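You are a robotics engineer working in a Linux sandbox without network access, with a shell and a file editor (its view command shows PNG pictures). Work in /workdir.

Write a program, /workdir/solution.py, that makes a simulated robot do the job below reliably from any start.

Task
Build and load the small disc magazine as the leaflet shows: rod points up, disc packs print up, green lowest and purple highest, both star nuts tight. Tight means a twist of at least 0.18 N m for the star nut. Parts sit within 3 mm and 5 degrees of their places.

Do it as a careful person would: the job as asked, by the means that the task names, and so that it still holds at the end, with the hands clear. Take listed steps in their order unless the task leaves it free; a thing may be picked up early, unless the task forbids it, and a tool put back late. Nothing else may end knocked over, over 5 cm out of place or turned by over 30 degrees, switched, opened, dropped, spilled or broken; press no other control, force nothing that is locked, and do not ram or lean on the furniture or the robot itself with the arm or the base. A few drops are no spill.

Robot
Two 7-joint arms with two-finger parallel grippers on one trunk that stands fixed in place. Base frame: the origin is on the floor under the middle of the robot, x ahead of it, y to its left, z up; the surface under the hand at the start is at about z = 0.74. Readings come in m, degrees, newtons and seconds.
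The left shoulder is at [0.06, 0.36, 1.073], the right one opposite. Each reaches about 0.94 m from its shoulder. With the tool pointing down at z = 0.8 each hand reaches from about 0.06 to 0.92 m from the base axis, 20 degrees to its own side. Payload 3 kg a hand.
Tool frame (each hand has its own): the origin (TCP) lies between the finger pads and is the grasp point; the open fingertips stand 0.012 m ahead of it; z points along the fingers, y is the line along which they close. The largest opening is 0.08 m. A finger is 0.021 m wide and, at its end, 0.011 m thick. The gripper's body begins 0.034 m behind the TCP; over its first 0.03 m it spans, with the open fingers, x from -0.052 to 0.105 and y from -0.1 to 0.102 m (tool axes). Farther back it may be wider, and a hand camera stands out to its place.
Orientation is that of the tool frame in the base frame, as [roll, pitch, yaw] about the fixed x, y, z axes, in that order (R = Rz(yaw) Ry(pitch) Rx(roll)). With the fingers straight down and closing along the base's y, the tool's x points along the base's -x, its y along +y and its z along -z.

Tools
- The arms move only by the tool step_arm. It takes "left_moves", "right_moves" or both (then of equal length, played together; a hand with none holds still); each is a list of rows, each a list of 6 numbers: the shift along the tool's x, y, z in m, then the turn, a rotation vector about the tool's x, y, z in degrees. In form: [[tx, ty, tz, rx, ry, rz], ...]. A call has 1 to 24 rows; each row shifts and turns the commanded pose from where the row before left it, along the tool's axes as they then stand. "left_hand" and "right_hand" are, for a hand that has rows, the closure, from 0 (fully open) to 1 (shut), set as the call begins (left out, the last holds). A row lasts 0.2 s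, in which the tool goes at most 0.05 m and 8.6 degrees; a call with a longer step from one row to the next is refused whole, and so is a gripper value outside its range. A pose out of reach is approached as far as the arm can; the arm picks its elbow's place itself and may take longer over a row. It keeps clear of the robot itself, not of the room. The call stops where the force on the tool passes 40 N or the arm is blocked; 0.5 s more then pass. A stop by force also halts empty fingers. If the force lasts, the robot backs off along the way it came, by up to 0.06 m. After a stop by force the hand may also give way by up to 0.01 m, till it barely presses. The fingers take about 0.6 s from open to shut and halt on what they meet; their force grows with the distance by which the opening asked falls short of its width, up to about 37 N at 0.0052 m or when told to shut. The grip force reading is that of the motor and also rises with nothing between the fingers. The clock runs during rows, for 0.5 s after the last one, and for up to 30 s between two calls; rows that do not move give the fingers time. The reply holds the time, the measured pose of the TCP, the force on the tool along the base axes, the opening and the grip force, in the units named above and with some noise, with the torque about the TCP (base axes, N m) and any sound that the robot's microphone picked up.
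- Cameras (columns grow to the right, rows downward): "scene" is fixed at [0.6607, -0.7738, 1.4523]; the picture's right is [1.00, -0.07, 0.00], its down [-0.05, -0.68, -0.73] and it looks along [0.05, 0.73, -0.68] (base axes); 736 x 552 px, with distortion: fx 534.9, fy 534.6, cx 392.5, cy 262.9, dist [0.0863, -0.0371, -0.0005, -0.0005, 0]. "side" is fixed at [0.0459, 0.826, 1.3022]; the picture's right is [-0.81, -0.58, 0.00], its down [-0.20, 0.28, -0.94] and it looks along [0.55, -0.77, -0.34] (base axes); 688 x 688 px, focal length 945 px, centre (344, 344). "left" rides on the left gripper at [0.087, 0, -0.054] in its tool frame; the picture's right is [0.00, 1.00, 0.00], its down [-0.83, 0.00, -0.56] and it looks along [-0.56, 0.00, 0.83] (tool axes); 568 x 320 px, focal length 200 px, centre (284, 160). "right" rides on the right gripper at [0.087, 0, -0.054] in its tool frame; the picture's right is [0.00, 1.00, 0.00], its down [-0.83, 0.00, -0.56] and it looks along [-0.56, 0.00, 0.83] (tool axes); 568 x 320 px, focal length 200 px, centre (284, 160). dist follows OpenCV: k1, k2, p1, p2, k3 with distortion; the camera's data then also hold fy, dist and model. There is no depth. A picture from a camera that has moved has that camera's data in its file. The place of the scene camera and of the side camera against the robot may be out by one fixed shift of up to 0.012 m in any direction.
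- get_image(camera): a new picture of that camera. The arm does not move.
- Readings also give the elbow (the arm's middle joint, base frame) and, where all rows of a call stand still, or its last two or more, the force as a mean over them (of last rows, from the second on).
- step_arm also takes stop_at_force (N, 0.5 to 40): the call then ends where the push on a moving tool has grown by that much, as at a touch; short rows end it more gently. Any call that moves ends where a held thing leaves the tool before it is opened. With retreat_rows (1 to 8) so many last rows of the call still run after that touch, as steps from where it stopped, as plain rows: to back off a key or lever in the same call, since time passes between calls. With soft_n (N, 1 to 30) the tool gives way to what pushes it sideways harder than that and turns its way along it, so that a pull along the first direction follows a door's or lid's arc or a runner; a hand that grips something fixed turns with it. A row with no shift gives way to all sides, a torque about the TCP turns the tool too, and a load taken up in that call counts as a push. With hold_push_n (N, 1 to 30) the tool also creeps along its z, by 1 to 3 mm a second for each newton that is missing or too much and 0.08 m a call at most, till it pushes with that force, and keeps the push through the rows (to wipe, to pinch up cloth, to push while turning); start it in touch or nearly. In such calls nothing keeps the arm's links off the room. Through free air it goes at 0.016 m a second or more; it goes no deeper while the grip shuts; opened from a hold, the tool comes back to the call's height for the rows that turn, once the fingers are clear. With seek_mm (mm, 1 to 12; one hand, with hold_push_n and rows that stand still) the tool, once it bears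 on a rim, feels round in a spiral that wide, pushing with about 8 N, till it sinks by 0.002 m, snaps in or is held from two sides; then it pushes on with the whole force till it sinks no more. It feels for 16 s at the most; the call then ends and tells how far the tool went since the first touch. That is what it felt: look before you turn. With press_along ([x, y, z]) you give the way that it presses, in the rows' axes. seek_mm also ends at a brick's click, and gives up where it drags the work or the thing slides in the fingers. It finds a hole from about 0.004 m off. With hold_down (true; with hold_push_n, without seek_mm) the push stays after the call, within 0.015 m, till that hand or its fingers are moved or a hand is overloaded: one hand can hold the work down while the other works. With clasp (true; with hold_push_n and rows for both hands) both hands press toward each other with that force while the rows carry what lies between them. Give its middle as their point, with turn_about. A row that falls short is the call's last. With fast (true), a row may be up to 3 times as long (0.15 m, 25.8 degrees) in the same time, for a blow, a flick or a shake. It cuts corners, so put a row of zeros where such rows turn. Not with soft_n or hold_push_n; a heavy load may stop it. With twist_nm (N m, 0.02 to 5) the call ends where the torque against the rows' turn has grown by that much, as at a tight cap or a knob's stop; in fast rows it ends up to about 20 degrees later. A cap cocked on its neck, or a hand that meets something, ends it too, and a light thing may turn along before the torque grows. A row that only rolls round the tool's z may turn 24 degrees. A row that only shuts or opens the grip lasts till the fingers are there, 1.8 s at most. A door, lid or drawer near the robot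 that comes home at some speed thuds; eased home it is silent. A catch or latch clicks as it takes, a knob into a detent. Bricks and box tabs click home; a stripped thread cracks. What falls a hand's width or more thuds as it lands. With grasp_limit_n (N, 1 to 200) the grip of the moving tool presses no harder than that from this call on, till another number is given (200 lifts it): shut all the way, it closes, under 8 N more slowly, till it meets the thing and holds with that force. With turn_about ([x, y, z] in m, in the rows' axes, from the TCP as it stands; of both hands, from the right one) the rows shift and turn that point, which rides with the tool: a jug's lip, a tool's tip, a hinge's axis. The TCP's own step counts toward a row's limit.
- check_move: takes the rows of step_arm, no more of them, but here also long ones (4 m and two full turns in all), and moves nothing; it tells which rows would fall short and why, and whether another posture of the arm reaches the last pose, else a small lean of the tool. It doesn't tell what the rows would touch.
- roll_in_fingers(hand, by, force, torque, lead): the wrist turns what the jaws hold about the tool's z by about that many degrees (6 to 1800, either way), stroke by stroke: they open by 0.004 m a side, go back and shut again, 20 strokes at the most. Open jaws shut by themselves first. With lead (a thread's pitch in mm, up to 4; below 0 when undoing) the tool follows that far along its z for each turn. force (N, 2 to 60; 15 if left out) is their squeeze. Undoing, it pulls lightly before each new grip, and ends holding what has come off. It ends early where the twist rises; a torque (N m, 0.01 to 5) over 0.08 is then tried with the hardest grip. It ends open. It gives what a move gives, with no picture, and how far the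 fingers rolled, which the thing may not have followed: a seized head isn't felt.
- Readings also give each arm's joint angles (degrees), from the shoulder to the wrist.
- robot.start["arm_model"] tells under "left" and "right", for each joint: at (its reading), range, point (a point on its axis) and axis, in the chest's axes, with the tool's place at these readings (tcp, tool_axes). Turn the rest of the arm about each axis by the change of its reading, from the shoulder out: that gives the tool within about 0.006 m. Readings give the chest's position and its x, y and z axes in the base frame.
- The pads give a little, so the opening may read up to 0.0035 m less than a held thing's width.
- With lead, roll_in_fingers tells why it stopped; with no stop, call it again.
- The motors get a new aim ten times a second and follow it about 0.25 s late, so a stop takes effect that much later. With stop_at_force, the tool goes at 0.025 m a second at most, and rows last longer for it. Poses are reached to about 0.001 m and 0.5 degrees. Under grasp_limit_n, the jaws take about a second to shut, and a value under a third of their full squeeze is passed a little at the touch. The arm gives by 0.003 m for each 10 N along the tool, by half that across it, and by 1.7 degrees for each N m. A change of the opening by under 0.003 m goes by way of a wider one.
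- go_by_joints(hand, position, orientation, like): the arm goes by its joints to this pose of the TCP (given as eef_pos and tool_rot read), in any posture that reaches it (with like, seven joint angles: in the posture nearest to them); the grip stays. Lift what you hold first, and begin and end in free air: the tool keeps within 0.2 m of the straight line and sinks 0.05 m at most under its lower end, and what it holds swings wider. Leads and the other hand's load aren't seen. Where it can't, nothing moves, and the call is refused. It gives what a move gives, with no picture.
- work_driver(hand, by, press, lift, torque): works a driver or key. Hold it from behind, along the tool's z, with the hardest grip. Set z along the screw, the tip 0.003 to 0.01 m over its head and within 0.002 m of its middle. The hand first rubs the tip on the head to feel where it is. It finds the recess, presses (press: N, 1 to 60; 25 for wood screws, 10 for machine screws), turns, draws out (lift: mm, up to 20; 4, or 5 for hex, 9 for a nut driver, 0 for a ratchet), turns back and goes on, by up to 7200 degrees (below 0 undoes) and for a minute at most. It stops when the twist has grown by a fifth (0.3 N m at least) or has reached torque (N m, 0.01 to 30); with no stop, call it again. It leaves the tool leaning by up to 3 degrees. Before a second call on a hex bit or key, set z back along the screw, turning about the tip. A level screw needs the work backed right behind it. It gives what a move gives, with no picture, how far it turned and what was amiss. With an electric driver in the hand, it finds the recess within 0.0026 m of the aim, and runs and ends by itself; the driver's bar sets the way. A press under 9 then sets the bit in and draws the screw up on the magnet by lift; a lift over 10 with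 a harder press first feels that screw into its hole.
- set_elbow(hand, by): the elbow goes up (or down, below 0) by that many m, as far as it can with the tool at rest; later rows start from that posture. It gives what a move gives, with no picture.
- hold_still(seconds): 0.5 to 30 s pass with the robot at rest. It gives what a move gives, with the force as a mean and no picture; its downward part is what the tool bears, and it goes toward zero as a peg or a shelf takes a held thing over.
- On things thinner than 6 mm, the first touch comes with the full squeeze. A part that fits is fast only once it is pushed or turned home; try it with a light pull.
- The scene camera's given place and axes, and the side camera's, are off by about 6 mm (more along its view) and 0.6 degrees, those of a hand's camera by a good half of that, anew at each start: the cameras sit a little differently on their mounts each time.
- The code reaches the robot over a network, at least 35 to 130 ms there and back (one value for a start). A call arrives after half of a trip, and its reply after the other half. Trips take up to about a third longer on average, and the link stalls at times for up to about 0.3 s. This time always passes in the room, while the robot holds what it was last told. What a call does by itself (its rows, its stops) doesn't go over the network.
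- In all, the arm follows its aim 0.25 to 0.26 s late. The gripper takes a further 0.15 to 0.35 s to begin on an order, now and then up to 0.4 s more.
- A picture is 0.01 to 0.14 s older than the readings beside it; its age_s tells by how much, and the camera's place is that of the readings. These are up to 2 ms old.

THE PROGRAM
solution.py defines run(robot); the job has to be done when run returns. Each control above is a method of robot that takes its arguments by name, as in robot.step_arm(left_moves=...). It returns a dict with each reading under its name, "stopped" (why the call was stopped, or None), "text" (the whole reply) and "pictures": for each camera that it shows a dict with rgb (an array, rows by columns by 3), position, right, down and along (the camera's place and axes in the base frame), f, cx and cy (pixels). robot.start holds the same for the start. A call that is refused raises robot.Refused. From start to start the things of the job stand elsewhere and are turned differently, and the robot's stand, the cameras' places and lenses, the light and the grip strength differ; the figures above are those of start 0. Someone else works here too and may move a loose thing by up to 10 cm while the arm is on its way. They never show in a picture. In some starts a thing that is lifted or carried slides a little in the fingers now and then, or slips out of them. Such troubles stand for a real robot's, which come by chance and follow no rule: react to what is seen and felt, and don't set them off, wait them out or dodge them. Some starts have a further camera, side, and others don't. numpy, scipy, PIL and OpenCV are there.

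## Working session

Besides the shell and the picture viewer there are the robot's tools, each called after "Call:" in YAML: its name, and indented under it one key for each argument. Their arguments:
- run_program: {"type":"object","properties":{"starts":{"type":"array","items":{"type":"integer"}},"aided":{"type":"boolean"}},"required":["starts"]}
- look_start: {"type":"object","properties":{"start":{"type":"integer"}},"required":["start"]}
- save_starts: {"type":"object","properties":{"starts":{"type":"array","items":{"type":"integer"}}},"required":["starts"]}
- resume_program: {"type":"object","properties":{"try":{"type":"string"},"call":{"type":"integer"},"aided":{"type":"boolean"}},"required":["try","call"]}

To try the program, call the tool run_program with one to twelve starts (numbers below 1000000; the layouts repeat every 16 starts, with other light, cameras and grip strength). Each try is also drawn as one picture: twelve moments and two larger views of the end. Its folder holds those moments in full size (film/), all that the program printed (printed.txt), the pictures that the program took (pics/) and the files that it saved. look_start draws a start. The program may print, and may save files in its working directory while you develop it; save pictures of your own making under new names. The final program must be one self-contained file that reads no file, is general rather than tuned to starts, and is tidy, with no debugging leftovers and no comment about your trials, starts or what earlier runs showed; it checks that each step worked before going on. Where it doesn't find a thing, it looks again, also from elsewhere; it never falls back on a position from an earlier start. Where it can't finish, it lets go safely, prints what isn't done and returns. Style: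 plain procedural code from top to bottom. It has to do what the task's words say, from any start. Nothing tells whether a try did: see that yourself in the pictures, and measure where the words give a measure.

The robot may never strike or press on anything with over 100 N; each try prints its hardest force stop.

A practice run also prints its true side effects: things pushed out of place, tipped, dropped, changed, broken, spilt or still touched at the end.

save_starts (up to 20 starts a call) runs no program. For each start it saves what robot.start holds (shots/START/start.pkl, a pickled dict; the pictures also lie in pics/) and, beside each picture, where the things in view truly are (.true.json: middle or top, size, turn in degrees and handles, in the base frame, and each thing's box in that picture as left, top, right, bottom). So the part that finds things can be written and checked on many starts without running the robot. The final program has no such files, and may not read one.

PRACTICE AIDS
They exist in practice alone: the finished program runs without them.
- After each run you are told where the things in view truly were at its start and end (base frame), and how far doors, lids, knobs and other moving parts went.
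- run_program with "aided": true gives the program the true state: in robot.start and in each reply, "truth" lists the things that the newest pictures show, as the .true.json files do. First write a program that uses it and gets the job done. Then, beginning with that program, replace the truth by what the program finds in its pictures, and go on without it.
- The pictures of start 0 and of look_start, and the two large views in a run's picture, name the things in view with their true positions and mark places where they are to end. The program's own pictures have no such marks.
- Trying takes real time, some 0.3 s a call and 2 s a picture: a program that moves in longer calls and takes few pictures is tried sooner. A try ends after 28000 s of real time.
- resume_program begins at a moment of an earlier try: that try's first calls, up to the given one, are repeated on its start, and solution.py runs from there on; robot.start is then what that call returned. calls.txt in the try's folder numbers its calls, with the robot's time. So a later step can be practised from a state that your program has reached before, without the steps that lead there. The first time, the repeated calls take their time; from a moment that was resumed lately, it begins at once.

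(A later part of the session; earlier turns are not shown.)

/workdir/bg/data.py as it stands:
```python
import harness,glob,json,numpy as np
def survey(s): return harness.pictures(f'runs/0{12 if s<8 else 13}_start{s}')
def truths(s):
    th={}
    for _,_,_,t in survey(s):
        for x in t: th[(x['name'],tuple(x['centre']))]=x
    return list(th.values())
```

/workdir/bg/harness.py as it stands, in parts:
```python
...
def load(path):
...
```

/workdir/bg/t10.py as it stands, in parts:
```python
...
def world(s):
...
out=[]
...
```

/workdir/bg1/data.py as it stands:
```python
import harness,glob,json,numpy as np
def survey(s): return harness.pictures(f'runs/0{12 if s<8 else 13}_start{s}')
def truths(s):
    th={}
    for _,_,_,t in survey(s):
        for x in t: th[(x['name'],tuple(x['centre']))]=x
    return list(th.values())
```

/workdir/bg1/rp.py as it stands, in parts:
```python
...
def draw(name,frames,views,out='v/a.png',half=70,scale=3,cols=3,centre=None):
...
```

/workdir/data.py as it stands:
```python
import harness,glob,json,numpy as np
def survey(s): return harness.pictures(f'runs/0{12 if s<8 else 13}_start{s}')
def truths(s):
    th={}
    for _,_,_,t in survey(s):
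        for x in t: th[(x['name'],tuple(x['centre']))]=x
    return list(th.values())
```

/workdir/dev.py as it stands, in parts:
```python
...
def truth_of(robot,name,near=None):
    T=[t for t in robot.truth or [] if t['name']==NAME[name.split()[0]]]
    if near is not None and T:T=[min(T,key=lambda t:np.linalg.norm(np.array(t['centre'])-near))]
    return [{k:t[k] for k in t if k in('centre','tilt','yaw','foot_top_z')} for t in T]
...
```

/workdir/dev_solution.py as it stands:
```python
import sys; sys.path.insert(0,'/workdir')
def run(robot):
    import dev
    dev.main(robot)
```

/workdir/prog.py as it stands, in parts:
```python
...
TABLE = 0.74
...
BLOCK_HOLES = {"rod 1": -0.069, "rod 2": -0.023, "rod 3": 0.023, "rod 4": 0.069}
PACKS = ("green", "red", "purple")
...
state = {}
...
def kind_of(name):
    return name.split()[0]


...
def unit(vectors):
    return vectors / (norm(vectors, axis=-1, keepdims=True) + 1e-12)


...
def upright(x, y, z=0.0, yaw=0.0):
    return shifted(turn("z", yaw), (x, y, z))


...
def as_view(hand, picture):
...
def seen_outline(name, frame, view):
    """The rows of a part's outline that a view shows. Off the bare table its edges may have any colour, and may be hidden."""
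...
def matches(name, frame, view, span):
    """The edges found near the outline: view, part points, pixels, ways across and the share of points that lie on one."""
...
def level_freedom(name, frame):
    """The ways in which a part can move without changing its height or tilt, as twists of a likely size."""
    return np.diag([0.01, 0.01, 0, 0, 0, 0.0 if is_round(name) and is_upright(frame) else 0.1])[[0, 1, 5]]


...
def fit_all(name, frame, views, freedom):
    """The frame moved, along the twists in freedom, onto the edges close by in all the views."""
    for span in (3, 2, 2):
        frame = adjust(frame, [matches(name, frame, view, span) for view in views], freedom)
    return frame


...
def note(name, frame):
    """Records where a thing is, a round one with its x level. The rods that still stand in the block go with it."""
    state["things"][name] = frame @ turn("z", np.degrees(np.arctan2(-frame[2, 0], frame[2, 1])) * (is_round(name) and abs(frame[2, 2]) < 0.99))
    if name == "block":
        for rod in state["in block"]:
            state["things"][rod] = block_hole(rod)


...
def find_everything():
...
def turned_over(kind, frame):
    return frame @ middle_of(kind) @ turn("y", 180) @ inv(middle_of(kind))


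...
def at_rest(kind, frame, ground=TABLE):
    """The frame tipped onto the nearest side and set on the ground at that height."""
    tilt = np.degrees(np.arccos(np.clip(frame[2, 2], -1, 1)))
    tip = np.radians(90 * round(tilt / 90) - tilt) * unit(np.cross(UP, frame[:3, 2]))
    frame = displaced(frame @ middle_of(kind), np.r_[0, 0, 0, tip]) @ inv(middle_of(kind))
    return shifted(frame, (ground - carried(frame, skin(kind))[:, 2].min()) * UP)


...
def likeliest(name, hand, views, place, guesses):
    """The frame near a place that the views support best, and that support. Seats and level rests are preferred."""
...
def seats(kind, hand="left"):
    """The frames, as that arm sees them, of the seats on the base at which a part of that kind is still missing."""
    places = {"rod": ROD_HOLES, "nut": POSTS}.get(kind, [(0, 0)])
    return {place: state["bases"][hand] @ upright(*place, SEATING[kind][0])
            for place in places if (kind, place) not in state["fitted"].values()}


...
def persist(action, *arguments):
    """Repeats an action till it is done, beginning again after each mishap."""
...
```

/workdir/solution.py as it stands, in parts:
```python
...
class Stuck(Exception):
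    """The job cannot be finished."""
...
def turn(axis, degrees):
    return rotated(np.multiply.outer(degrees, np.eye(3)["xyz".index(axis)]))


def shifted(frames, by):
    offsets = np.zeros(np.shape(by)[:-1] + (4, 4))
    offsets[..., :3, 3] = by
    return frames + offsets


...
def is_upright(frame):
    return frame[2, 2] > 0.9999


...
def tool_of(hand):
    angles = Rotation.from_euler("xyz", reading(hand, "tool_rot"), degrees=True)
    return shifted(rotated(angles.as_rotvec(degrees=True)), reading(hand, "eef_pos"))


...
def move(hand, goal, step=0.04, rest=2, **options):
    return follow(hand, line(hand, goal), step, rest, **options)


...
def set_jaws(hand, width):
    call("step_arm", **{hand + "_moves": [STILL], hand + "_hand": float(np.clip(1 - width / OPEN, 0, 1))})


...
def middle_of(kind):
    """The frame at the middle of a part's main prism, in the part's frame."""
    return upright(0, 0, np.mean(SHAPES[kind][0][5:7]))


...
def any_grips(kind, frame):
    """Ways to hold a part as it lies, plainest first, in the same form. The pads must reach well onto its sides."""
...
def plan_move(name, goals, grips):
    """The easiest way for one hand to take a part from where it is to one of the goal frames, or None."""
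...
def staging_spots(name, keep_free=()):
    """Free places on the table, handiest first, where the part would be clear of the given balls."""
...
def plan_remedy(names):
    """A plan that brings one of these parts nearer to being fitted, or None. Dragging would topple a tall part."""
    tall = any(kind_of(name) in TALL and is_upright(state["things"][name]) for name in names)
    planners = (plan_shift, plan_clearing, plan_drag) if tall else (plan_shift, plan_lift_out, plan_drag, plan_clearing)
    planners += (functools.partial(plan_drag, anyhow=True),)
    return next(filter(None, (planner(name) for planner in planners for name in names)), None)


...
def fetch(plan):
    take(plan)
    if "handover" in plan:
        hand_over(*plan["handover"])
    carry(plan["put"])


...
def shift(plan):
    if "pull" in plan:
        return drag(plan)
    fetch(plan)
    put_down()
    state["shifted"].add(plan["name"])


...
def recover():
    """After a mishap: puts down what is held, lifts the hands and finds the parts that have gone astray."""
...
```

View /workdir/v/a.png

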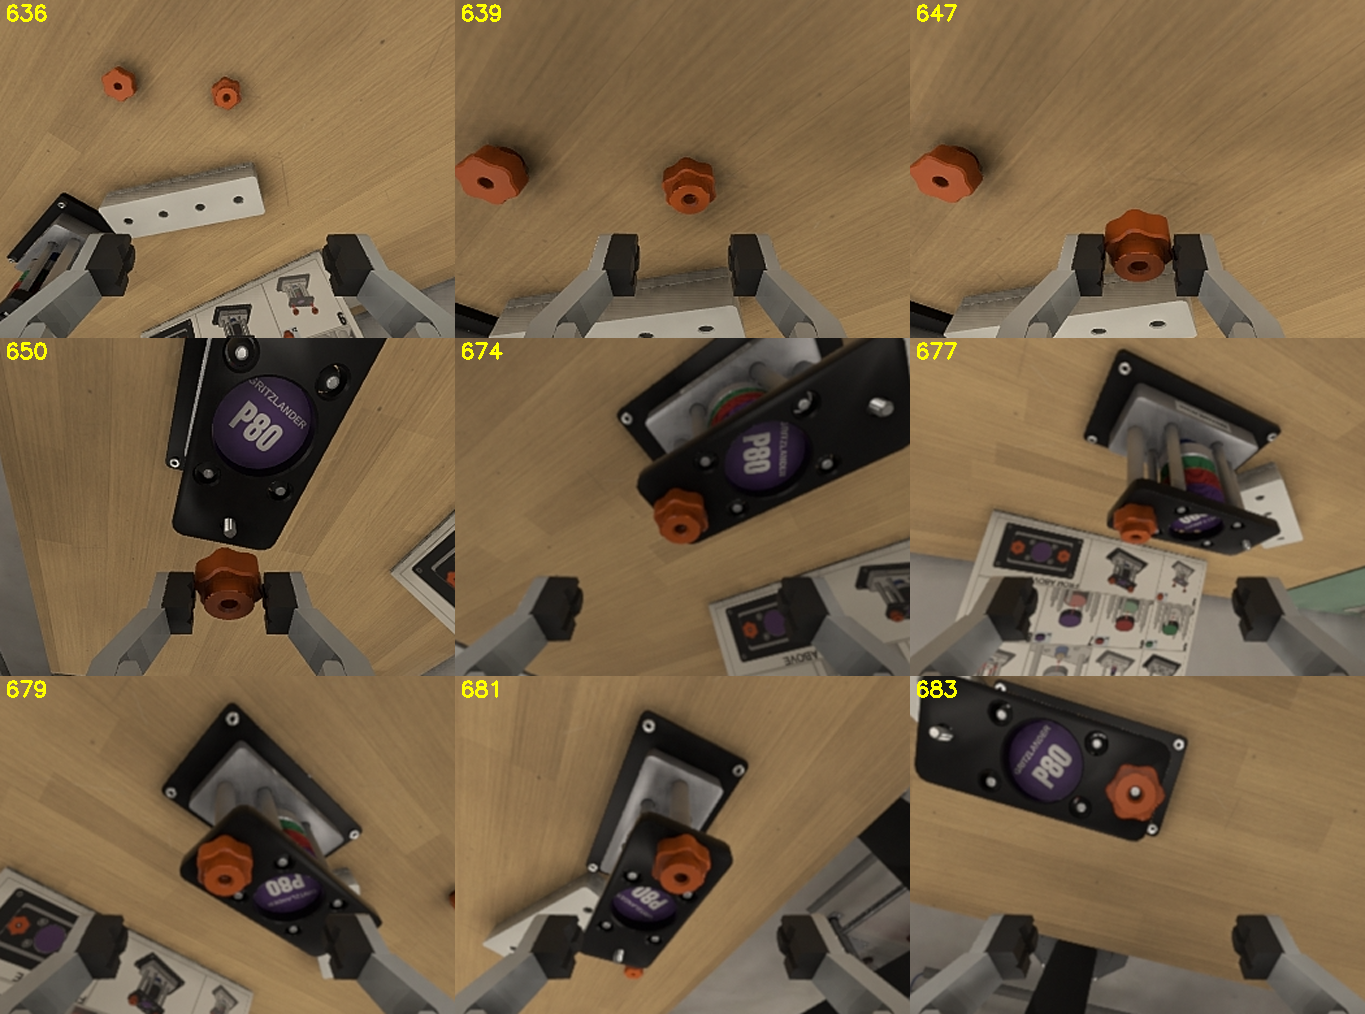

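```bash
cd /workdir; python - <<'EOF'
import glob,json,re
fs=sorted(glob.glob('runs/033_start187/pics/*.json'))
print(open(fs[40]).read()[:700])
for f in fs:
    n=int(f.split('/')[-1][:3])
    if 170<n<330:
        j=json.load(open(f));print(f.split('/')[-1][:5],[round(x,2) for x in j['position']],end='; ')
EOF
cat harness.py; ls cases
```

```text
{"position": [0.5761, 0.2815, 0.9829], "right": [0.8821, 0.4711, -0.0039], "down": [0.391, -0.7274, 0.564], "along": [0.2628, -0.499, -0.8258], "f": 199.6, "cx": 284.0, "cy": 160.0, "age_s": 0.045}
180_r [0.77, -0.34, 0.83]; 185_r [0.75, -0.25, 0.98]; 188_r [0.64, -0.33, 0.95]; 190_r [0.71, -0.35, 0.96]; 192_r [0.8, -0.4, 0.96]; 194_r [0.8, -0.32, 1.0]; 196_r [0.7, -0.41, 1.03]; 199_r [0.79, -0.26, 0.97]; 201_r [0.68, -0.34, 0.95]; 203_r [0.75, -0.36, 0.96]; 205_r [0.84, -0.42, 0.96]; 207_r [0.85, -0.34, 1.0]; 209_r [0.74, -0.42, 1.03]; 212_r [0.82, -0.24, 0.95]; 215_r [0.82, -0.24, 0.81]; 226_r [0.82, -0.24, 0.81]; 229_r [0.6, -0.34, 0.82]; 238_l [0.89, 0.05, 1.0]; 243_l [0.89, 0.05, 0.86]; 250_l [0.89, 0.05, 0.9]; 253_l [0.61, 0.35, 0.87]; 259_l [0.75, 0.3, 0.98]; 263_l [0.75, 0.3, 0.93]; 272_l [0.75, 0.3, 0.93]; 274_l [0.72, 0.13, 0.97]; 305_l [0.72, 0.13, 0.98]; 307_l [0.77, 0.34, 0.98]; 310_l [0.77, 0.34, 0.93]; 317_l [0.77, 0.34, 0.93]; 319_l [0.75, 0.08, 0.96]; import pickle, time
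class Log:
    """development only: records every call and reply"""
    def __init__(s, robot):
        s._r=robot; s.start=robot.start; s.Refused=robot.Refused; s._f=open('log.pkl','wb'); s.n=0; s.last=robot.start
        pickle.dump(('start',{},robot.start),s._f)
    def __getattr__(s,name):
        def call(**kw):
            s.n+=1
            r=getattr(s._r,name)(**kw)
            s.last=r
            pickle.dump((name,kw,r),s._f); s._f.flush()
            if s._f.tell()>35e6: s._f=open('log%04d.pkl'%s.n,'wb')
            return r
        return call
def load(path):
    import glob
    out=[]
    for name in [path+'/log.pkl']+sorted(glob.glob(path+'/log[0-9]*.pkl')):
        with open(name,'rb') as f:
            while True:
                try: out.append(pickle.load(f))
                except EOFError: break
    return out
def pictures(path):
    """(camera, readings, picture, truth)"""
    out=[];rd=None
    for n,kw,r in load(path):
        if 'left_eef_pos' in r: rd=r
        if n=='get_image': out.append((kw['camera'],rd,r['pictures'][kw['camera']],r.get('truth')))
    return out
020_49_070.pkl
020_49_105.pkl
020_49_207.pkl
020_49_258.pkl
020_50_058.pkl
020_50_078.pkl
020_50_100.pkl
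020_50_121.pkl
020_50_143.pkl
020_50_166.pkl
020_50_186.pkl
020_52_085.pkl
020_53_069.pkl
020_53_126.pkl
020_53_140.pkl
020_54_056.pkl
020_54_068.pkl
020_54_101.pkl
020_54_113.pkl
020_54_181.pkl
020_55_126.pkl
020_55_138.pkl
020_56_107.pkl
020_56_143.pkl
020_56_203.pkl
020_56_360.pkl
020_56_376.pkl
020_56_403.pkl
020_56_415.pkl
020_56_437.pkl
020_57_124.pkl
020_57_136.pkl
020_57_203.pkl
020_57_215.pkl
020_57_360.pkl
020_57_375.pkl
020_57_387.pkl
020_57_399.pkl
020_57_411.pkl
020_57_423.pkl
020_57_445.pkl
020_57_457.pkl
020_60_066.pkl
020_62_127.pkl
020_62_139.pkl
020_62_170.pkl
020_62_353.pkl
020_62_365.pkl
```

```bash
cd /workdir; cat > up.py <<'EOF'
"""views and state rebuilt from the pictures of an unaided try"""
from rp import *
import json,os
CAM=np.eye(4);CAM[:3,:3]=np.c_[[0,1,0],unit(np.array([-.83,0,-.56])),unit(np.array([-.56,0,.83]))];CAM[:3,3]=.087,0,-.054
def pics(run):return sorted(f[:-5] for f in glob.glob('runs/%s/pics/*.json'%run) if f[-9:-5] in('left','ight') and '/000_' not in f)
def pview(f,width=.08):
    p=json.load(open(f+'.json'));p['rgb']=cv2.imread(f+'.png')[...,::-1].copy();h=f.split('_')[-1]
    C=np.eye(4);C[:3,:3]=Rotation.from_matrix(np.c_[p['right'],p['down'],p['along']]).as_matrix();C[:3,3]=p['position'];T=C@inv(CAM)
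    state['reading']={h+'_width':width,h+'_eef_pos':T[:3,3],h+'_tool_rot':Rotation.from_matrix(T[:3,:3]).as_euler('xyz',degrees=True)}
    v=as_view(h,p);v['raw']=p['rgb'];v['tool']=T;return v
def begin(run):
    F=pics(run);it=iter(F);state.clear()
    state.update({"robot":types.SimpleNamespace(start=pickle.load(open('shots/0/start.pkl','rb'))),"bases":{},"fitted":{},"missing":{},"held":None,"in block":set(BLOCK_HOLES),"shifted":set(),"failed":[],"dragged":[]})
    lf=prog.look_from;prog.look_from=lambda *a:pview(next(it));prog.print=lambda *a:None
    find_everything();prog.look_from=lf;del prog.print
    return F
def byno(F,n):return [f for f in F if int(f.split('/')[-1].split('_')[0])==n][0]
EOF
cat > x.py <<'EOF'
from up import *
F=pics('033_start187')
print(' '.join('%s%s'%(f.split('/')[-1][:5],tuple(np.round(pview(f)['tool'][:3,3],2).tolist())) for f in F if 400<int(f.split('/')[-1][:3])<640))
EOF
python x.py
```

```text
Traceback (most recent call last):
  File "/workdir/x.py", line 3, in <module>
    print(' '.join('%s%s'%(f.split('/')[-1][:5],tuple(np.round(pview(f)['tool'][:3,3],2).tolist())) for f in F if 400<int(f.split('/')[-1][:3])<640))
          ~~~~~~~~^^^^^^^^^^^^^^^^^^^^^^^^^^^^^^^^^^^^^^^^^^^^^^^^^^^^^^^^^^^^^^^^^^^^^^^^^^^^^^^^^^^^^^^^^^^^^^^^^^^^^^^^^^^^^^^^^^^^^^^^^^^^^^^^^^
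  File "/workdir/x.py", line 3, in <genexpr>
    print(' '.join('%s%s'%(f.split('/')[-1][:5],tuple(np.round(pview(f)['tool'][:3,3],2).tolist())) for f in F if 400<int(f.split('/')[-1][:3])<640))
                                                               ~~~~~^^^
  File "/workdir/up.py", line 10, in pview
    v=as_view(h,p);v['raw']=p['rgb'];v['tool']=T;return v
  File "/workdir/prog.py", line 269, in as_view
    paint(view["clear"], view, carried(tool_of(hand), corners), 3 if hand in state["mounts"] else 15)
                                                                             ~~~~~^^^^^^^^^^
KeyError: 'mounts'
```

```bash
cd /workdir; sed -i "s/^F=pics('033_start187')/F=pics('033_start187');state['mounts']={}/" x.py; python x.py
```

```text
403_r(0.84, -0.34, 0.79) 409_r(0.84, -0.33, 0.8) 412_r(0.73, 0.02, 0.89) 424_r(0.73, 0.02, 0.93) 426_r(0.76, -0.12, 0.93) 429_r(0.75, -0.12, 0.79) 436_r(0.75, -0.12, 0.8) 438_r(0.73, 0.02, 0.89) 461_r(0.73, 0.02, 0.93) 463_r(0.6, -0.01, 0.93) 470_r(0.6, -0.01, 0.79) 476_r(0.6, -0.01, 0.8) 478_r(0.73, 0.02, 0.89) 494_r(0.73, 0.02, 0.93) 498_l(0.88, 0.06, 0.93) 501_l(0.87, 0.07, 0.79) 511_l(0.88, 0.07, 0.8) 517_l(0.82, 0.12, 0.92) 519_l(0.79, 0.13, 0.93) 521_l(0.82, 0.12, 0.91) 523_l(0.82, 0.12, 0.91) 525_l(0.79, 0.12, 0.92) 527_l(0.75, 0.11, 0.98) 530_l(0.79, 0.05, 0.92) 532_l(0.77, 0.05, 0.93) 534_l(0.79, 0.04, 0.91) 536_l(0.79, 0.04, 0.91) 538_l(0.77, 0.04, 0.92) 540_l(0.72, 0.03, 0.98) 543_l(0.81, 0.08, 0.93) 555_l(0.81, 0.1, 0.92) 557_l(0.8, 0.1, 0.93) 559_l(0.81, 0.1, 0.91) 561_l(0.81, 0.1, 0.91) 563_l(0.8, 0.09, 0.92) 565_l(0.75, 0.08, 0.98) 568_l(0.85, 0.08, 0.93) 571_l(0.85, 0.08, 0.79) 578_l(0.85, 0.08, 0.8) 581_l(0.74, 0.34, 0.8) 587_r(0.68, -0.21, 0.93) 590_r(0.68, -0.21, 0.79) 604_r(0.68, -0.21, 0.79) 606_r(0.73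, 0.02, 0.91) 623_l(0.73, 0.02, 0.92) 625_l(0.68, 0.04, 0.93) 627_l(0.73, 0.02, 0.91) 629_l(0.73, 0.02, 0.91) 631_l(0.68, 0.03, 0.92) 633_l(0.63, 0.02, 0.98) 636_l(0.74, 0.34, 0.93) 639_l(0.73, 0.34, 0.8)
```

```bash
cd /workdir; cat > x.py <<'EOF'
from up import *
F=pics('033_start187');ims=[]
for n in (501,511,517,521,530,534,536,540,543,555,557,559,561,563,565,568,571,578,581,636):
    im=cv2.imread(byno(F,n)+'.png')[60:260,160:410];cv2.putText(im,str(n),(5,20),0,.7,(0,255,255),2);ims.append(im)
cv2.imwrite('v/a.png',np.vstack([np.hstack(ims[i:i+5]) for i in range(0,len(ims),5)]))
EOF
python x.py
```

```text
(no output)
```

View /workdir/v/a.png

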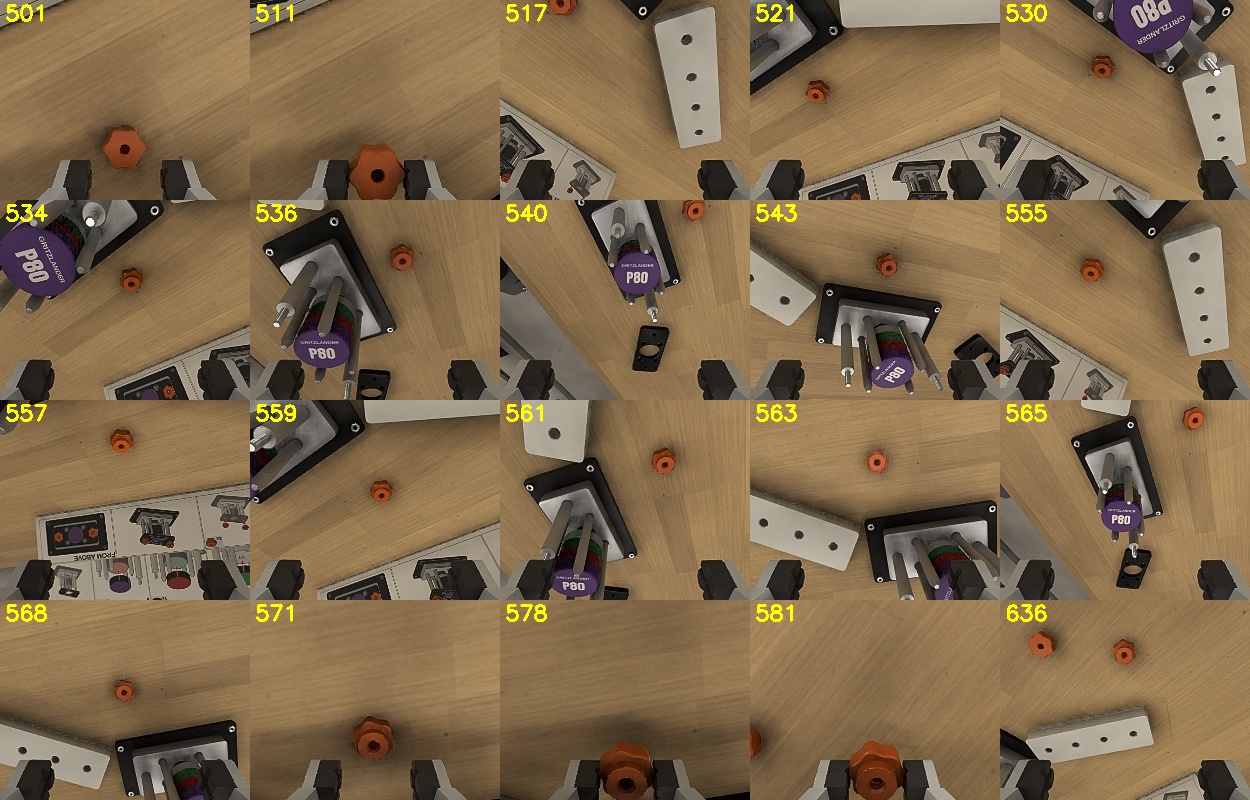

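```bash
cd /workdir; cat > x.py <<'EOF'
from up import *
F=begin('033_start187')
for name in ('cylinder','plate','rod 1','rod 2','rod 3','rod 4',*PACKS):
    k=kind_of(name);place,seat=next(iter(seats(k).items()));state['in block'].discard(name);note(name,seat);state['fitted'][name]=k,place
print({k:v[:2,3].round(3) for k,v in state['things'].items() if 'nut' in k})
del state['things']['nut 1'];note('nut 2',upright(.657,.284,TABLE))
pickle.dump((dict(state,robot=None)),open('/tmp/s187.pkl','wb'))
for nos,place in (((530,532,534,536,538,540),(.8,.045,.75)),((555,557,559,561,563,565),(.83,.09,.75))):
    V=[pview(byno(F,n)) for n in nos]
    s,Fr=likeliest('nut 1','left',V,np.array(place),[]);print(s,Fr[:3,3],Fr[:3,2])
    for G in (Fr,at_rest('nut',turned_over('nut',Fr))):
        G=at_rest('nut',fit_all('nut 1',G,V,level_freedom('nut 1',G)));print(G[:3,3],G[:3,2],[round(matches('nut 1',G,v,2)[-1],2) for v in V],[len(seen_outline('nut 1',G,v)) for v in V])
draw('nut 1',[Fr,G],V,half=25,scale=7)
EOF
time python x.py
```

```text
{'nut 1': array([0.879, 0.061]), 'nut 2': array([0.807, 0.06 ])}
DBG ends nut 1 [np.float64(0.71), np.float64(0.75)]
DBG ends nut 1 [np.float64(0.73), np.float64(0.64)]
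DBG ends nut 1 [np.float64(0.7), np.float64(0.69)]
DBG ends nut 1 [np.float64(0.67), np.float64(0.73)]
DBG ends nut 1 [np.float64(0.73), np.float64(0.76)]
DBG ends nut 1 [np.float64(0.72), np.float64(0.63)]
DBG ends nut 1 [np.float64(0.71), np.float64(0.67)]
DBG ends nut 1 [np.float64(0.69), np.float64(0.73)]
DBG supports nut 1 [0.15 0.18 0.73 0.76 0.47 0.73 0.72 0.75 0.63 0.74]
0.7615384615384616 [0.8214 0.0331 0.74  ] [ 0. -0.  1.]
[0.8209 0.0335 0.74  ] [ 0. -0.  1.] [np.float64(0.62), np.float64(0.58), np.float64(0.65), np.float64(0.65), np.float64(0.87), np.float64(0.83)] [52, 52, 52, 52, 52, 52]
[0.8216 0.0329 0.7572] [ 0. -0. -1.] [np.float64(0.62), np.float64(0.61), np.float64(0.66), np.float64(0.6), np.float64(0.74), np.float64(0.83)] [58, 54, 58, 58, 58, 58]
DBG ends nut 1 [np.float64(0.77), np.float64(0.77)]
DBG ends nut 1 [np.float64(0.72), np.float64(0.81)]
DBG ends nut 1 [np.float64(0.74), np.float64(0.7)]
DBG ends nut 1 [np.float64(0.69), np.float64(0.81)]
DBG ends nut 1 [np.float64(0.71), np.float64(0.7)]
DBG ends nut 1 [np.float64(0.46), np.float64(0.5)]
DBG ends nut 1 [np.float64(0.75), np.float64(0.64)]
DBG ends nut 1 [np.float64(0.7), np.float64(0.79)]
DBG supports nut 1 [0.16 0.19 0.77 0.75 0.56 0.76 0.62 0.55 0.71 0.74]
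0.7729885057471265 [0.8553 0.0778 0.7593] [-0.1172  0.1047 -0.9876]
[0.8541 0.0791 0.7572] [-0.  0. -1.] [np.float64(0.64), np.float64(0.69), np.float64(0.62), np.float64(0.52), np.float64(0.66), np.float64(0.57)] [58, 58, 58, 58, 58, 58]
[0.8539 0.079  0.74  ] [ 0. -0.  1.] [np.float64(0.65), np.float64(0.56), np.float64(0.62), np.float64(0.63), np.float64(0.79), np.float64(0.83)] [52, 52, 52, 52, 52, 52]
real	1m19.988s
user	1m31.790s
sys	0m2.025s
```

View /workdir/v/a.png

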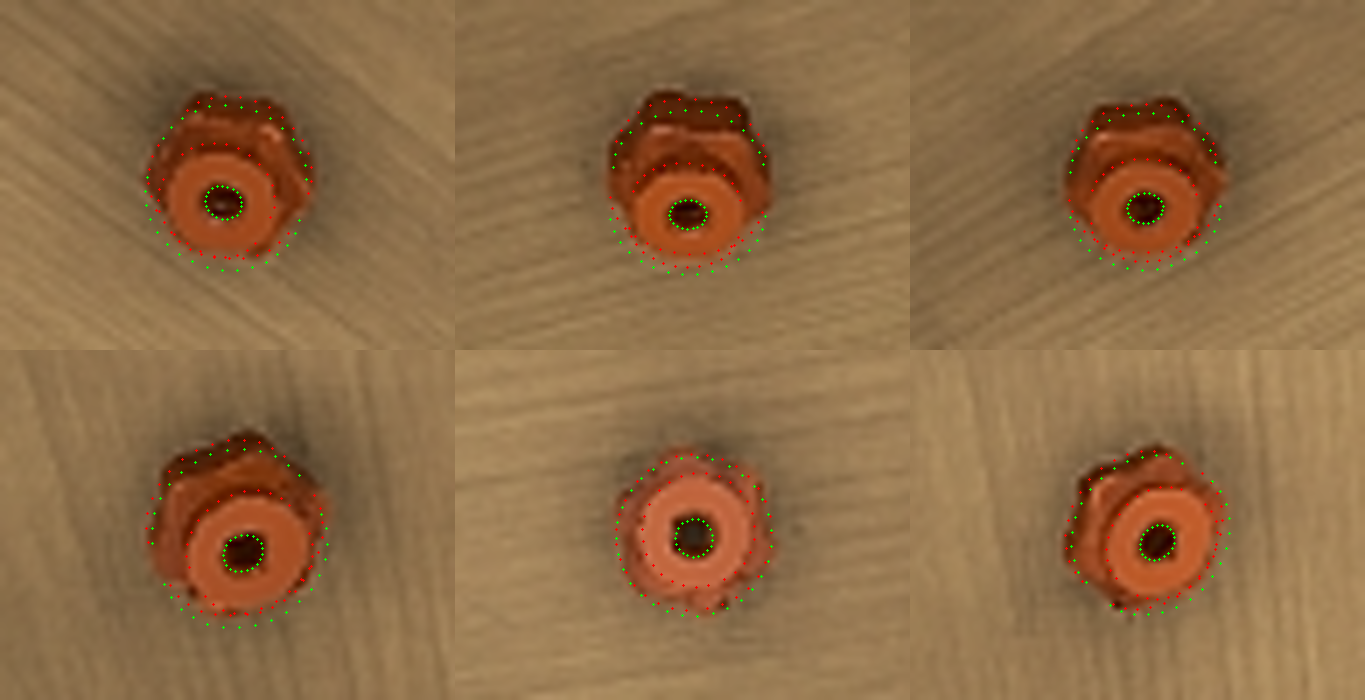

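```bash
cd /workdir; cat cases.py; cat > x.py <<'EOF'
from rp import *
import os,collections
c=collections.Counter()
for f in sorted(os.listdir('cases')):
    d=pickle.load(open('cases/'+f,'rb'));c[kind_of(d['name'])]+=1
    if kind_of(d['name'])in('nut','cylinder'):print(f,d['name'],d['truth'])
print(c)
EOF
python x.py | cut -c1-220; grep -h "FOUND nut" runs/*/dbg.txt | cut -c1-170 | awk '{print}' | tail -50
```

```text
"""index of all logged searches: run, call, name, truth"""
from rp import *
import re,os,sys
NAME={'cylinder':'lift cylinder','plate':'lift plate','green':'fine disc pack','red':'medium disc pack','purple':'coarse disc pack','ring':'ring plate','nut':'star nut','block':'rod block','rod':'guide rod'}
os.makedirs('cases',exist_ok=True)
for d in sorted(glob.glob('runs/%s*'%sys.argv[1])):
    run=d[5:]
    for f in sorted(glob.glob(d+'/views_*.pkl'),key=lambda f:int(re.findall(r'\d+',f)[-1])):
        n=int(re.findall(r'\d+',f)[-1]); restore(run,n); name=list(state['missing'])[0]
        L=log(run); idx=[i for i in range(n+1) if L[i][0]=='get_image'][-6:]
        T=[t for i in idx for t in (L[i][2].get('truth') or []) if t['name']==NAME[kind_of(name)]]
        known=[(F@middle_of(kind_of(k)))[:3,3] for k,F in state['things'].items() if kind_of(k)==kind_of(name)]
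        T=[t for t in T if all(norm(np.array(t['centre'])-k)>.012 for k in known)]
        st={k:v for k,v in state.items() if k not in('robot','reading')}
        start={k:v for k,v in L[0][2].items() if k!='pictures'}
        pickle.dump(dict(state=st,start=start,name=name,truth=T[-1] if T else None,shots=[(L[i][1]['camera'],{k:v for k,v in reading_at(run,i).items() if k!='pictures'},L[i][2]['pictures'][L[i][1]['camera']]) for i in idx]),open('cases/%s_%03d.pkl'%(run.replace('_start','_'),n),'wb'))
        print(run,n,name,{k:T[-1][k] for k in('centre','yaw','tilt')} if T else None)
020_49_070.pkl cylinder {'name': 'lift cylinder', 'centre': [0.73, 0.17, 0.772], 'size': [0.026, 0.026, 0.049], 'yaw': 43.0, 'tilt': 0, 'foot_top_z': [0.748, 0.797]}
020_49_105.pkl cylinder {'name': 'lift cylinder', 'centre': [0.73, 0.17, 0.772], 'size': [0.026, 0.026, 0.049], 'yaw': 43.0, 'tilt': 0, 'foot_top_z': [0.748, 0.797]}
020_49_207.pkl nut 1 {'name': 'star nut', 'centre': [0.616, 0.331, 0.749], 'size': [0.03, 0.03, 0.018], 'yaw': 78.0, 'tilt': 0, 'foot_top_z': [0.74, 0.758]}
020_50_058.pkl nut 1 {'name': 'star nut', 'centre': [0.604, 0.002, 0.749], 'size': [0.03, 0.03, 0.018], 'yaw': 130.0, 'tilt': 0, 'foot_top_z': [0.74, 0.758]}
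020_50_143.pkl nut 2 {'name': 'star nut', 'centre': [0.696, 0.238, 0.753], 'size': [0.03, 0.03, 0.018], 'yaw': 61.0, 'tilt': 49, 'foot_top_z': [0.732, 0.773]}
020_50_186.pkl cylinder {'name': 'lift cylinder', 'centre': [0.596, 0.273, 0.753], 'size': [0.026, 0.026, 0.049], 'yaw': 61.0, 'tilt': 90, 'foot_top_z': [0.735, 0.771]}
020_53_069.pkl cylinder {'name': 'lift cylinder', 'centre': [0.73, 0.07, 0.772], 'size': [0.026, 0.026, 0.049], 'yaw': -154.0, 'tilt': 0, 'foot_top_z': [0.748, 0.797]}
020_54_056.pkl cylinder {'name': 'lift cylinder', 'centre': [0.779, 0.293, 0.764], 'size': [0.026, 0.026, 0.049], 'yaw': 178.0, 'tilt': 0, 'foot_top_z': [0.74, 0.789]}
020_54_068.pkl cylinder {'name': 'lift cylinder', 'centre': [0.779, 0.293, 0.764], 'size': [0.026, 0.026, 0.049], 'yaw': 178.0, 'tilt': 0, 'foot_top_z': [0.74, 0.789]}
020_54_101.pkl cylinder {'name': 'lift cylinder', 'centre': [0.718, 0.225, 0.753], 'size': [0.026, 0.026, 0.049], 'yaw': -148.0, 'tilt': 90, 'foot_top_z': [0.735, 0.771]}
020_54_113.pkl cylinder {'name': 'lift cylinder', 'centre': [0.718, 0.225, 0.753], 'size': [0.026, 0.026, 0.049], 'yaw': -148.0, 'tilt': 90, 'foot_top_z': [0.735, 0.771]}
020_54_181.pkl cylinder {'name': 'lift cylinder', 'centre': [0.723, 0.317, 0.753], 'size': [0.026, 0.026, 0.049], 'yaw': -137.0, 'tilt': 90, 'foot_top_z': [0.735, 0.771]}
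020_56_203.pkl nut 2 {'name': 'star nut', 'centre': [0.692, 0.284, 0.749], 'size': [0.03, 0.03, 0.018], 'yaw': 12.0, 'tilt': 0, 'foot_top_z': [0.74, 0.758]}
020_60_066.pkl cylinder {'name': 'lift cylinder', 'centre': [0.735, -0.042, 0.781], 'size': [0.026, 0.026, 0.049], 'yaw': -30.0, 'tilt': 90, 'foot_top_z': [0.764, 0.798]}
020_62_127.pkl nut 2 {'name': 'star nut', 'centre': [0.745, -0.153, 0.749], 'size': [0.03, 0.03, 0.018], 'yaw': -47.0, 'tilt': 0, 'foot_top_z': [0.74, 0.758]}
020_62_139.pkl nut 2 {'name': 'star nut', 'centre': [0.745, -0.153, 0.749], 'size': [0.03, 0.03, 0.018], 'yaw': -47.0, 'tilt': 0, 'foot_top_z': [0.74, 0.758]}
Counter({'rod': 20, 'cylinder': 10, 'nut': 6, 'plate': 5, 'ring': 4, 'green': 2, 'red': 1})
[207] DBG FOUND nut 1 [0.6159 0.331  0.7519] tilt 0.0 truth [{'centre': [0.616, 0.331, 0.749], 'yaw': 78.0, 'tilt': 0, 'foot_top_z': [0.74, 0.758]}]
[58] DBG FOUND nut 1 [0.6042 0.0024 0.7519] tilt 0.0 truth [{'centre': [0.604, 0.002, 0.749], 'yaw': 130.0, 'tilt': 0, 'foot_top_z': [0.74, 0.758]}]
[143] DBG FOUND nut 2 [0.6944 0.2364 0.7546] tilt 52.3 truth [{'centre': [0.696, 0.238, 0.753], 'yaw': 61.0, 'tilt': 49, 'foot_top_z': [0.732, 0.773]}]
[203] DBG FOUND nut 2 [0.692  0.2841 0.7519] tilt 0.0 truth [{'centre': [0.692, 0.284, 0.749], 'yaw': 12.0, 'tilt': 0, 'foot_top_z': [0.74, 0.758]}]
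[139] DBG FOUND nut 2 [ 0.7441 -0.1524  0.7519] tilt 0.0 truth [{'centre': [0.745, -0.153, 0.749], 'yaw': -47.0, 'tilt': 0, 'foot_top_z': [0.74, 0.758]}]
[233] DBG FOUND nut 2 [0.8057 0.0451 0.7519] tilt 0.0 truth [{'centre': [0.805, 0.045, 0.749], 'yaw': -4.0, 'tilt': 0, 'foot_top_z': [0.74, 0.758]}]
[414] DBG FOUND nut 1 [0.893  0.122  0.7519] tilt 0.0 truth [{'centre': [0.893, 0.122, 0.749], 'yaw': 54.0, 'tilt': 0, 'foot_top_z': [0.74, 0.758]}]
[683] DBG FOUND nut 2 [ 0.6161 -0.1644  0.7519] tilt 0.0 truth [{'centre': [0.616, -0.165, 0.749], 'yaw': -45.0, 'tilt': 0, 'foot_top_z': [0.74, 0.758]}]
[452] DBG FOUND nut 1 [0.6119 0.0465 0.7519] tilt 0.0 truth [{'centre': [0.612, 0.046, 0.749], 'yaw': -115.0, 'tilt': 0, 'foot_top_z': [0.74, 0.758]}]
[497] DBG FOUND nut 1 [0.7303 0.0723 0.8668] tilt 0.0 truth [{'centre': [0.73, 0.072, 0.864], 'yaw': 179.0, 'tilt': 0, 'foot_top_z': [0.855, 0.873]}]
[519] DBG FOUND nut 1 [0.7303 0.0723 0.8668] tilt 0.0 truth [{'centre': [0.73, 0.072, 0.864], 'yaw': 179.0, 'tilt': 0, 'foot_top_z': [0.855, 0.873]}]
[547] DBG FOUND nut 1 [0.7303 0.0723 0.8668] tilt 0.0 truth [{'centre': [0.73, 0.072, 0.864], 'yaw': 179.0, 'tilt': 0, 'foot_top_z': [0.855, 0.873]}]
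[571] DBG FOUND nut 1 [0.7303 0.0723 0.8668] tilt 0.0 truth [{'centre': [0.73, 0.072, 0.864], 'yaw': 179.0, 'tilt': 0, 'foot_top_z': [0.855, 0.873]}]
[595] DBG FOUND nut 1 [0.7303 0.0723 0.8668] tilt 0.0 truth [{'centre': [0.73, 0.072, 0.864], 'yaw': 180.0, 'tilt': 0, 'foot_top_z': [0.855, 0.873]}]
[619] DBG FOUND nut 1 [0.7303 0.0723 0.8668] tilt 0.0 truth [{'centre': [0.73, 0.072, 0.864], 'yaw': -180.0, 'tilt': 0, 'foot_top_z': [0.855, 0.873]}]
[647] DBG FOUND nut 1 [0.7303 0.0723 0.8668] tilt 0.0 truth [{'centre': [0.73, 0.072, 0.864], 'yaw': -180.0, 'tilt': 0, 'foot_top_z': [0.855, 0.873]}]
[673] DBG FOUND nut 1 [0.7303 0.0723 0.8668] tilt 0.0 truth [{'centre': [0.73, 0.072, 0.864], 'yaw': -179.0, 'tilt': 0, 'foot_top_z': [0.855, 0.873]}]
[701] DBG FOUND nut 1 [0.7303 0.0723 0.8668] tilt 0.0 truth [{'centre': [0.73, 0.072, 0.864], 'yaw': -179.0, 'tilt': 0, 'foot_top_z': [0.855, 0.873]}]
[724] DBG FOUND nut 1 [0.7303 0.0723 0.8668] tilt 0.0 truth [{'centre': [0.73, 0.072, 0.864], 'yaw': -179.0, 'tilt': 0, 'foot_top_z': [0.855, 0.873]}]
[626] DBG FOUND nut 2 [0.7157 0.2476 0.7519] tilt 0.0 truth [{'centre': [0.716, 0.248, 0.749], 'yaw': 51.0, 'tilt': 0, 'foot_top_z': [0.74, 0.758]}]
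[469] DBG FOUND nut 1 [ 0.5897 -0.3955  0.7519] tilt 0.0 truth [{'centre': [0.589, -0.396, 0.749], 'yaw': -123.0, 'tilt': 0, 'foot_top_z': [0.74, 0.758]}]
[434] DBG FOUND nut 1 [0.8987 0.1526 0.7519] tilt 0.0 truth [{'centre': [0.898, 0.153, 0.749], 'yaw': 55.0, 'tilt': 0, 'foot_top_z': [0.74, 0.758]}]
[442] DBG FOUND nut 2 [ 0.7803 -0.3588  0.7519] tilt 0.0 truth [{'centre': [0.78, -0.359, 0.749], 'yaw': 55.0, 'tilt': 0, 'foot_top_z': [0.74, 0.758]}]
[576] DBG FOUND nut 1 [0.7393 0.4452 0.7519] tilt 0.0 truth [{'centre': [0.74, 0.445, 0.749], 'yaw': 9.0, 'tilt': 0, 'foot_top_z': [0.74, 0.758]}]
[176] DBG FOUND nut 2 [ 0.8325 -0.1902  0.7519] tilt 0.0 truth [{'centre': [0.832, -0.19, 0.749], 'yaw': -119.0, 'tilt': 0, 'foot_top_z': [0.74, 0.758]}]
[119] DBG FOUND nut 1 [0.8799 0.1196 0.7519] tilt 0.0 truth [{'centre': [0.881, 0.119, 0.749], 'yaw': -149.0, 'tilt': 0, 'foot_top_z': [0.74, 0.758]}]
[125] DBG FOUND nut 2 [0.8748 0.0662 0.7519] tilt 0.0 truth [{'centre': [0.874, 0.066, 0.749], 'yaw': 25.0, 'tilt': 0, 'foot_top_z': [0.74, 0.758]}]
```

```bash
cd /workdir; cat > x.py <<'EOF'
from t10 import *
rng=np.random.default_rng(1)
for s in range(8):
    world(s)
    for name in ('cylinder','plate','rod 1','rod 2','rod 3','rod 4',*PACKS,'ring'):
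        k=kind_of(name);place,seat=next(iter(seats(k).items()));state['in block'].discard(name);note(name,seat);state['fitted'][name]=k,place
    P=state['things']['nut 1'][:3,3] if s<6 else next(iter(seats('nut').values()))[:3,3]
    note('nut 1',at_rest('nut',turned_over('nut',upright(*P)),P[2]));del state['things']['nut 2'];t0=time.time();out.clear()
    try:persist(do_step,10)
    except Stuck as e:out.append('STUCK %s'%e)
    print(s,P.round(2),round(time.time()-t0),'; '.join(out),flush=True)
EOF
timeout 550 python x.py
```

```text
0 [ 0.75 -0.15  0.74] 1 SHIFT nut 1:r e1.5 l10 y80>l0 y-50 HO to [0.69 0.3 ]
1 [0.89 0.15 0.74] 1 SHIFT nut 1:l e0.0 l20 y-200>l0 y70 HO to [ 0.62 -0.09]
2 [0.72 0.25 0.74] 0 SHIFT nut 1:l e1.6 l0 y-54>l0 y49 HO to [ 0.78 -0.28]
3 [ 0.77 -0.24  0.74] 0 SHIFT nut 1:r e1.6 l0 y55>l0 y-50 HO to [0.66 0.3 ]
4 [0.9  0.09 0.74] 2 DRAG nut 1 0.08 [0.   0.13 0.  ] [-42. -21. -30.]; SHIFT nut 1:l e0.4 l20 y-194>l0 y50 HO to [ 0.66 -0.28]
5 [0.62 0.11 0.74] 0 SHIFT nut 1:l e1.6 l0 y-25>l0 y49 HO to [ 0.8  -0.28]
6 [ 0.73 -0.08  0.86] 1 SHIFT nut 1:l e0.3 l0 y-80>l0 y49 HO to [ 0.78 -0.25]
7 [ 0.73 -0.18  0.86] 1 SHIFT nut 1:r e0.9 l0 y60>l0 y-70 HO to [0.68 0.11]
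```

```bash
cd /workdir; cat > exp8.py <<'EOF'
"""parts of one kind are dropped tilted, again and again, and set upright each time"""
import numpy as np,dev
def go(P,robot,mode,p):
    S=P.state;S.clear();S.update({"robot": robot, "reading": robot.start, "bases": {}, "fitted": {}, "missing": {}, "held": None,"in block": set(P.BLOCK_HOLES), "shifted": set(), "failed": [],"dragged":[]})
    P.persist(P.find_everything);rng=np.random.default_rng(mode['seed']);s0=P.search
    def search(name):
        k=P.kind_of(name);F=s0(name);m=(F@P.middle_of(k))[:3,3];T=dev.truth_of(robot,name,m);tilt=np.degrees(np.arccos(np.clip(F[2,2],-1,1)))
        if T and abs(T[0]['tilt']-tilt)>15:
            p('WRONG',name,round(tilt),T)
            if T[0]['tilt'] in(0,180) and mode.get('fix'):F=P.at_rest(k,P.upright(*T[0]['centre'])@P.turn('y',T[0]['tilt']))
        else:p('found',name,round(tilt),T and T[0]['tilt'])
        return F
    P.search=search
    def drop(name):
        P.recover();k=P.kind_of(name);F=S['things'][name]
        if not P.is_upright(F):
            plan=P.plan_remedy([name])
            if plan is None:raise P.Stuck('no remedy')
            p('remedy',[x for x in('pull','handover') if x in plan]);P.shift(plan);return False
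        if name not in todo:return True
        spot=P.staging_spots(name)[0];plan=None
        for angle in (todo[name],90,80,70):
            goals=np.array([P.shifted(P.upright(*spot[:2],0,yaw)@P.turn('x',angle),(0,0,.74+rng.uniform(.05,.08))) for yaw in range(0,360,20)])
            plan=P.plan_move(name,goals,P.any_grips(k,F))
            if plan:break
        if not plan:raise P.Stuck('no drop plan')
        P.fetch(plan);h=plan['hand'];P.move(h,plan['put'],.02);held=S['held'];S['held']=None;del todo[name]
        S['missing'][name]=P.tool_of(h)@held['frame'];p('DBG drop angle',angle);P.set_jaws(h,held['opening']);return False
    for name in mode['names']:
        todo={name:float(rng.choice([100,95,90]))}
        try:P.persist(drop,name)
        except P.Stuck as e:
            p('LOST',name,e)
            if S['held'] or S['missing']:return
EOF
python - <<'EOF'
import json
m=json.load(open('/workdir/modes.json'))
for k in(163,164,165,166):m[str(k)]={'exp':'exp8','seed':k,'fix':1,'names':['nut 1','nut 2','nut 1','nut 2']}
for k in(167,168):m[str(k)]={'exp':'exp8','seed':k,'names':['plate','ring','plate','ring']}
json.dump(m,open('/workdir/modes.json','w'))
EOF
cp dev_solution.py solution.py
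```

```text
(no output)
```

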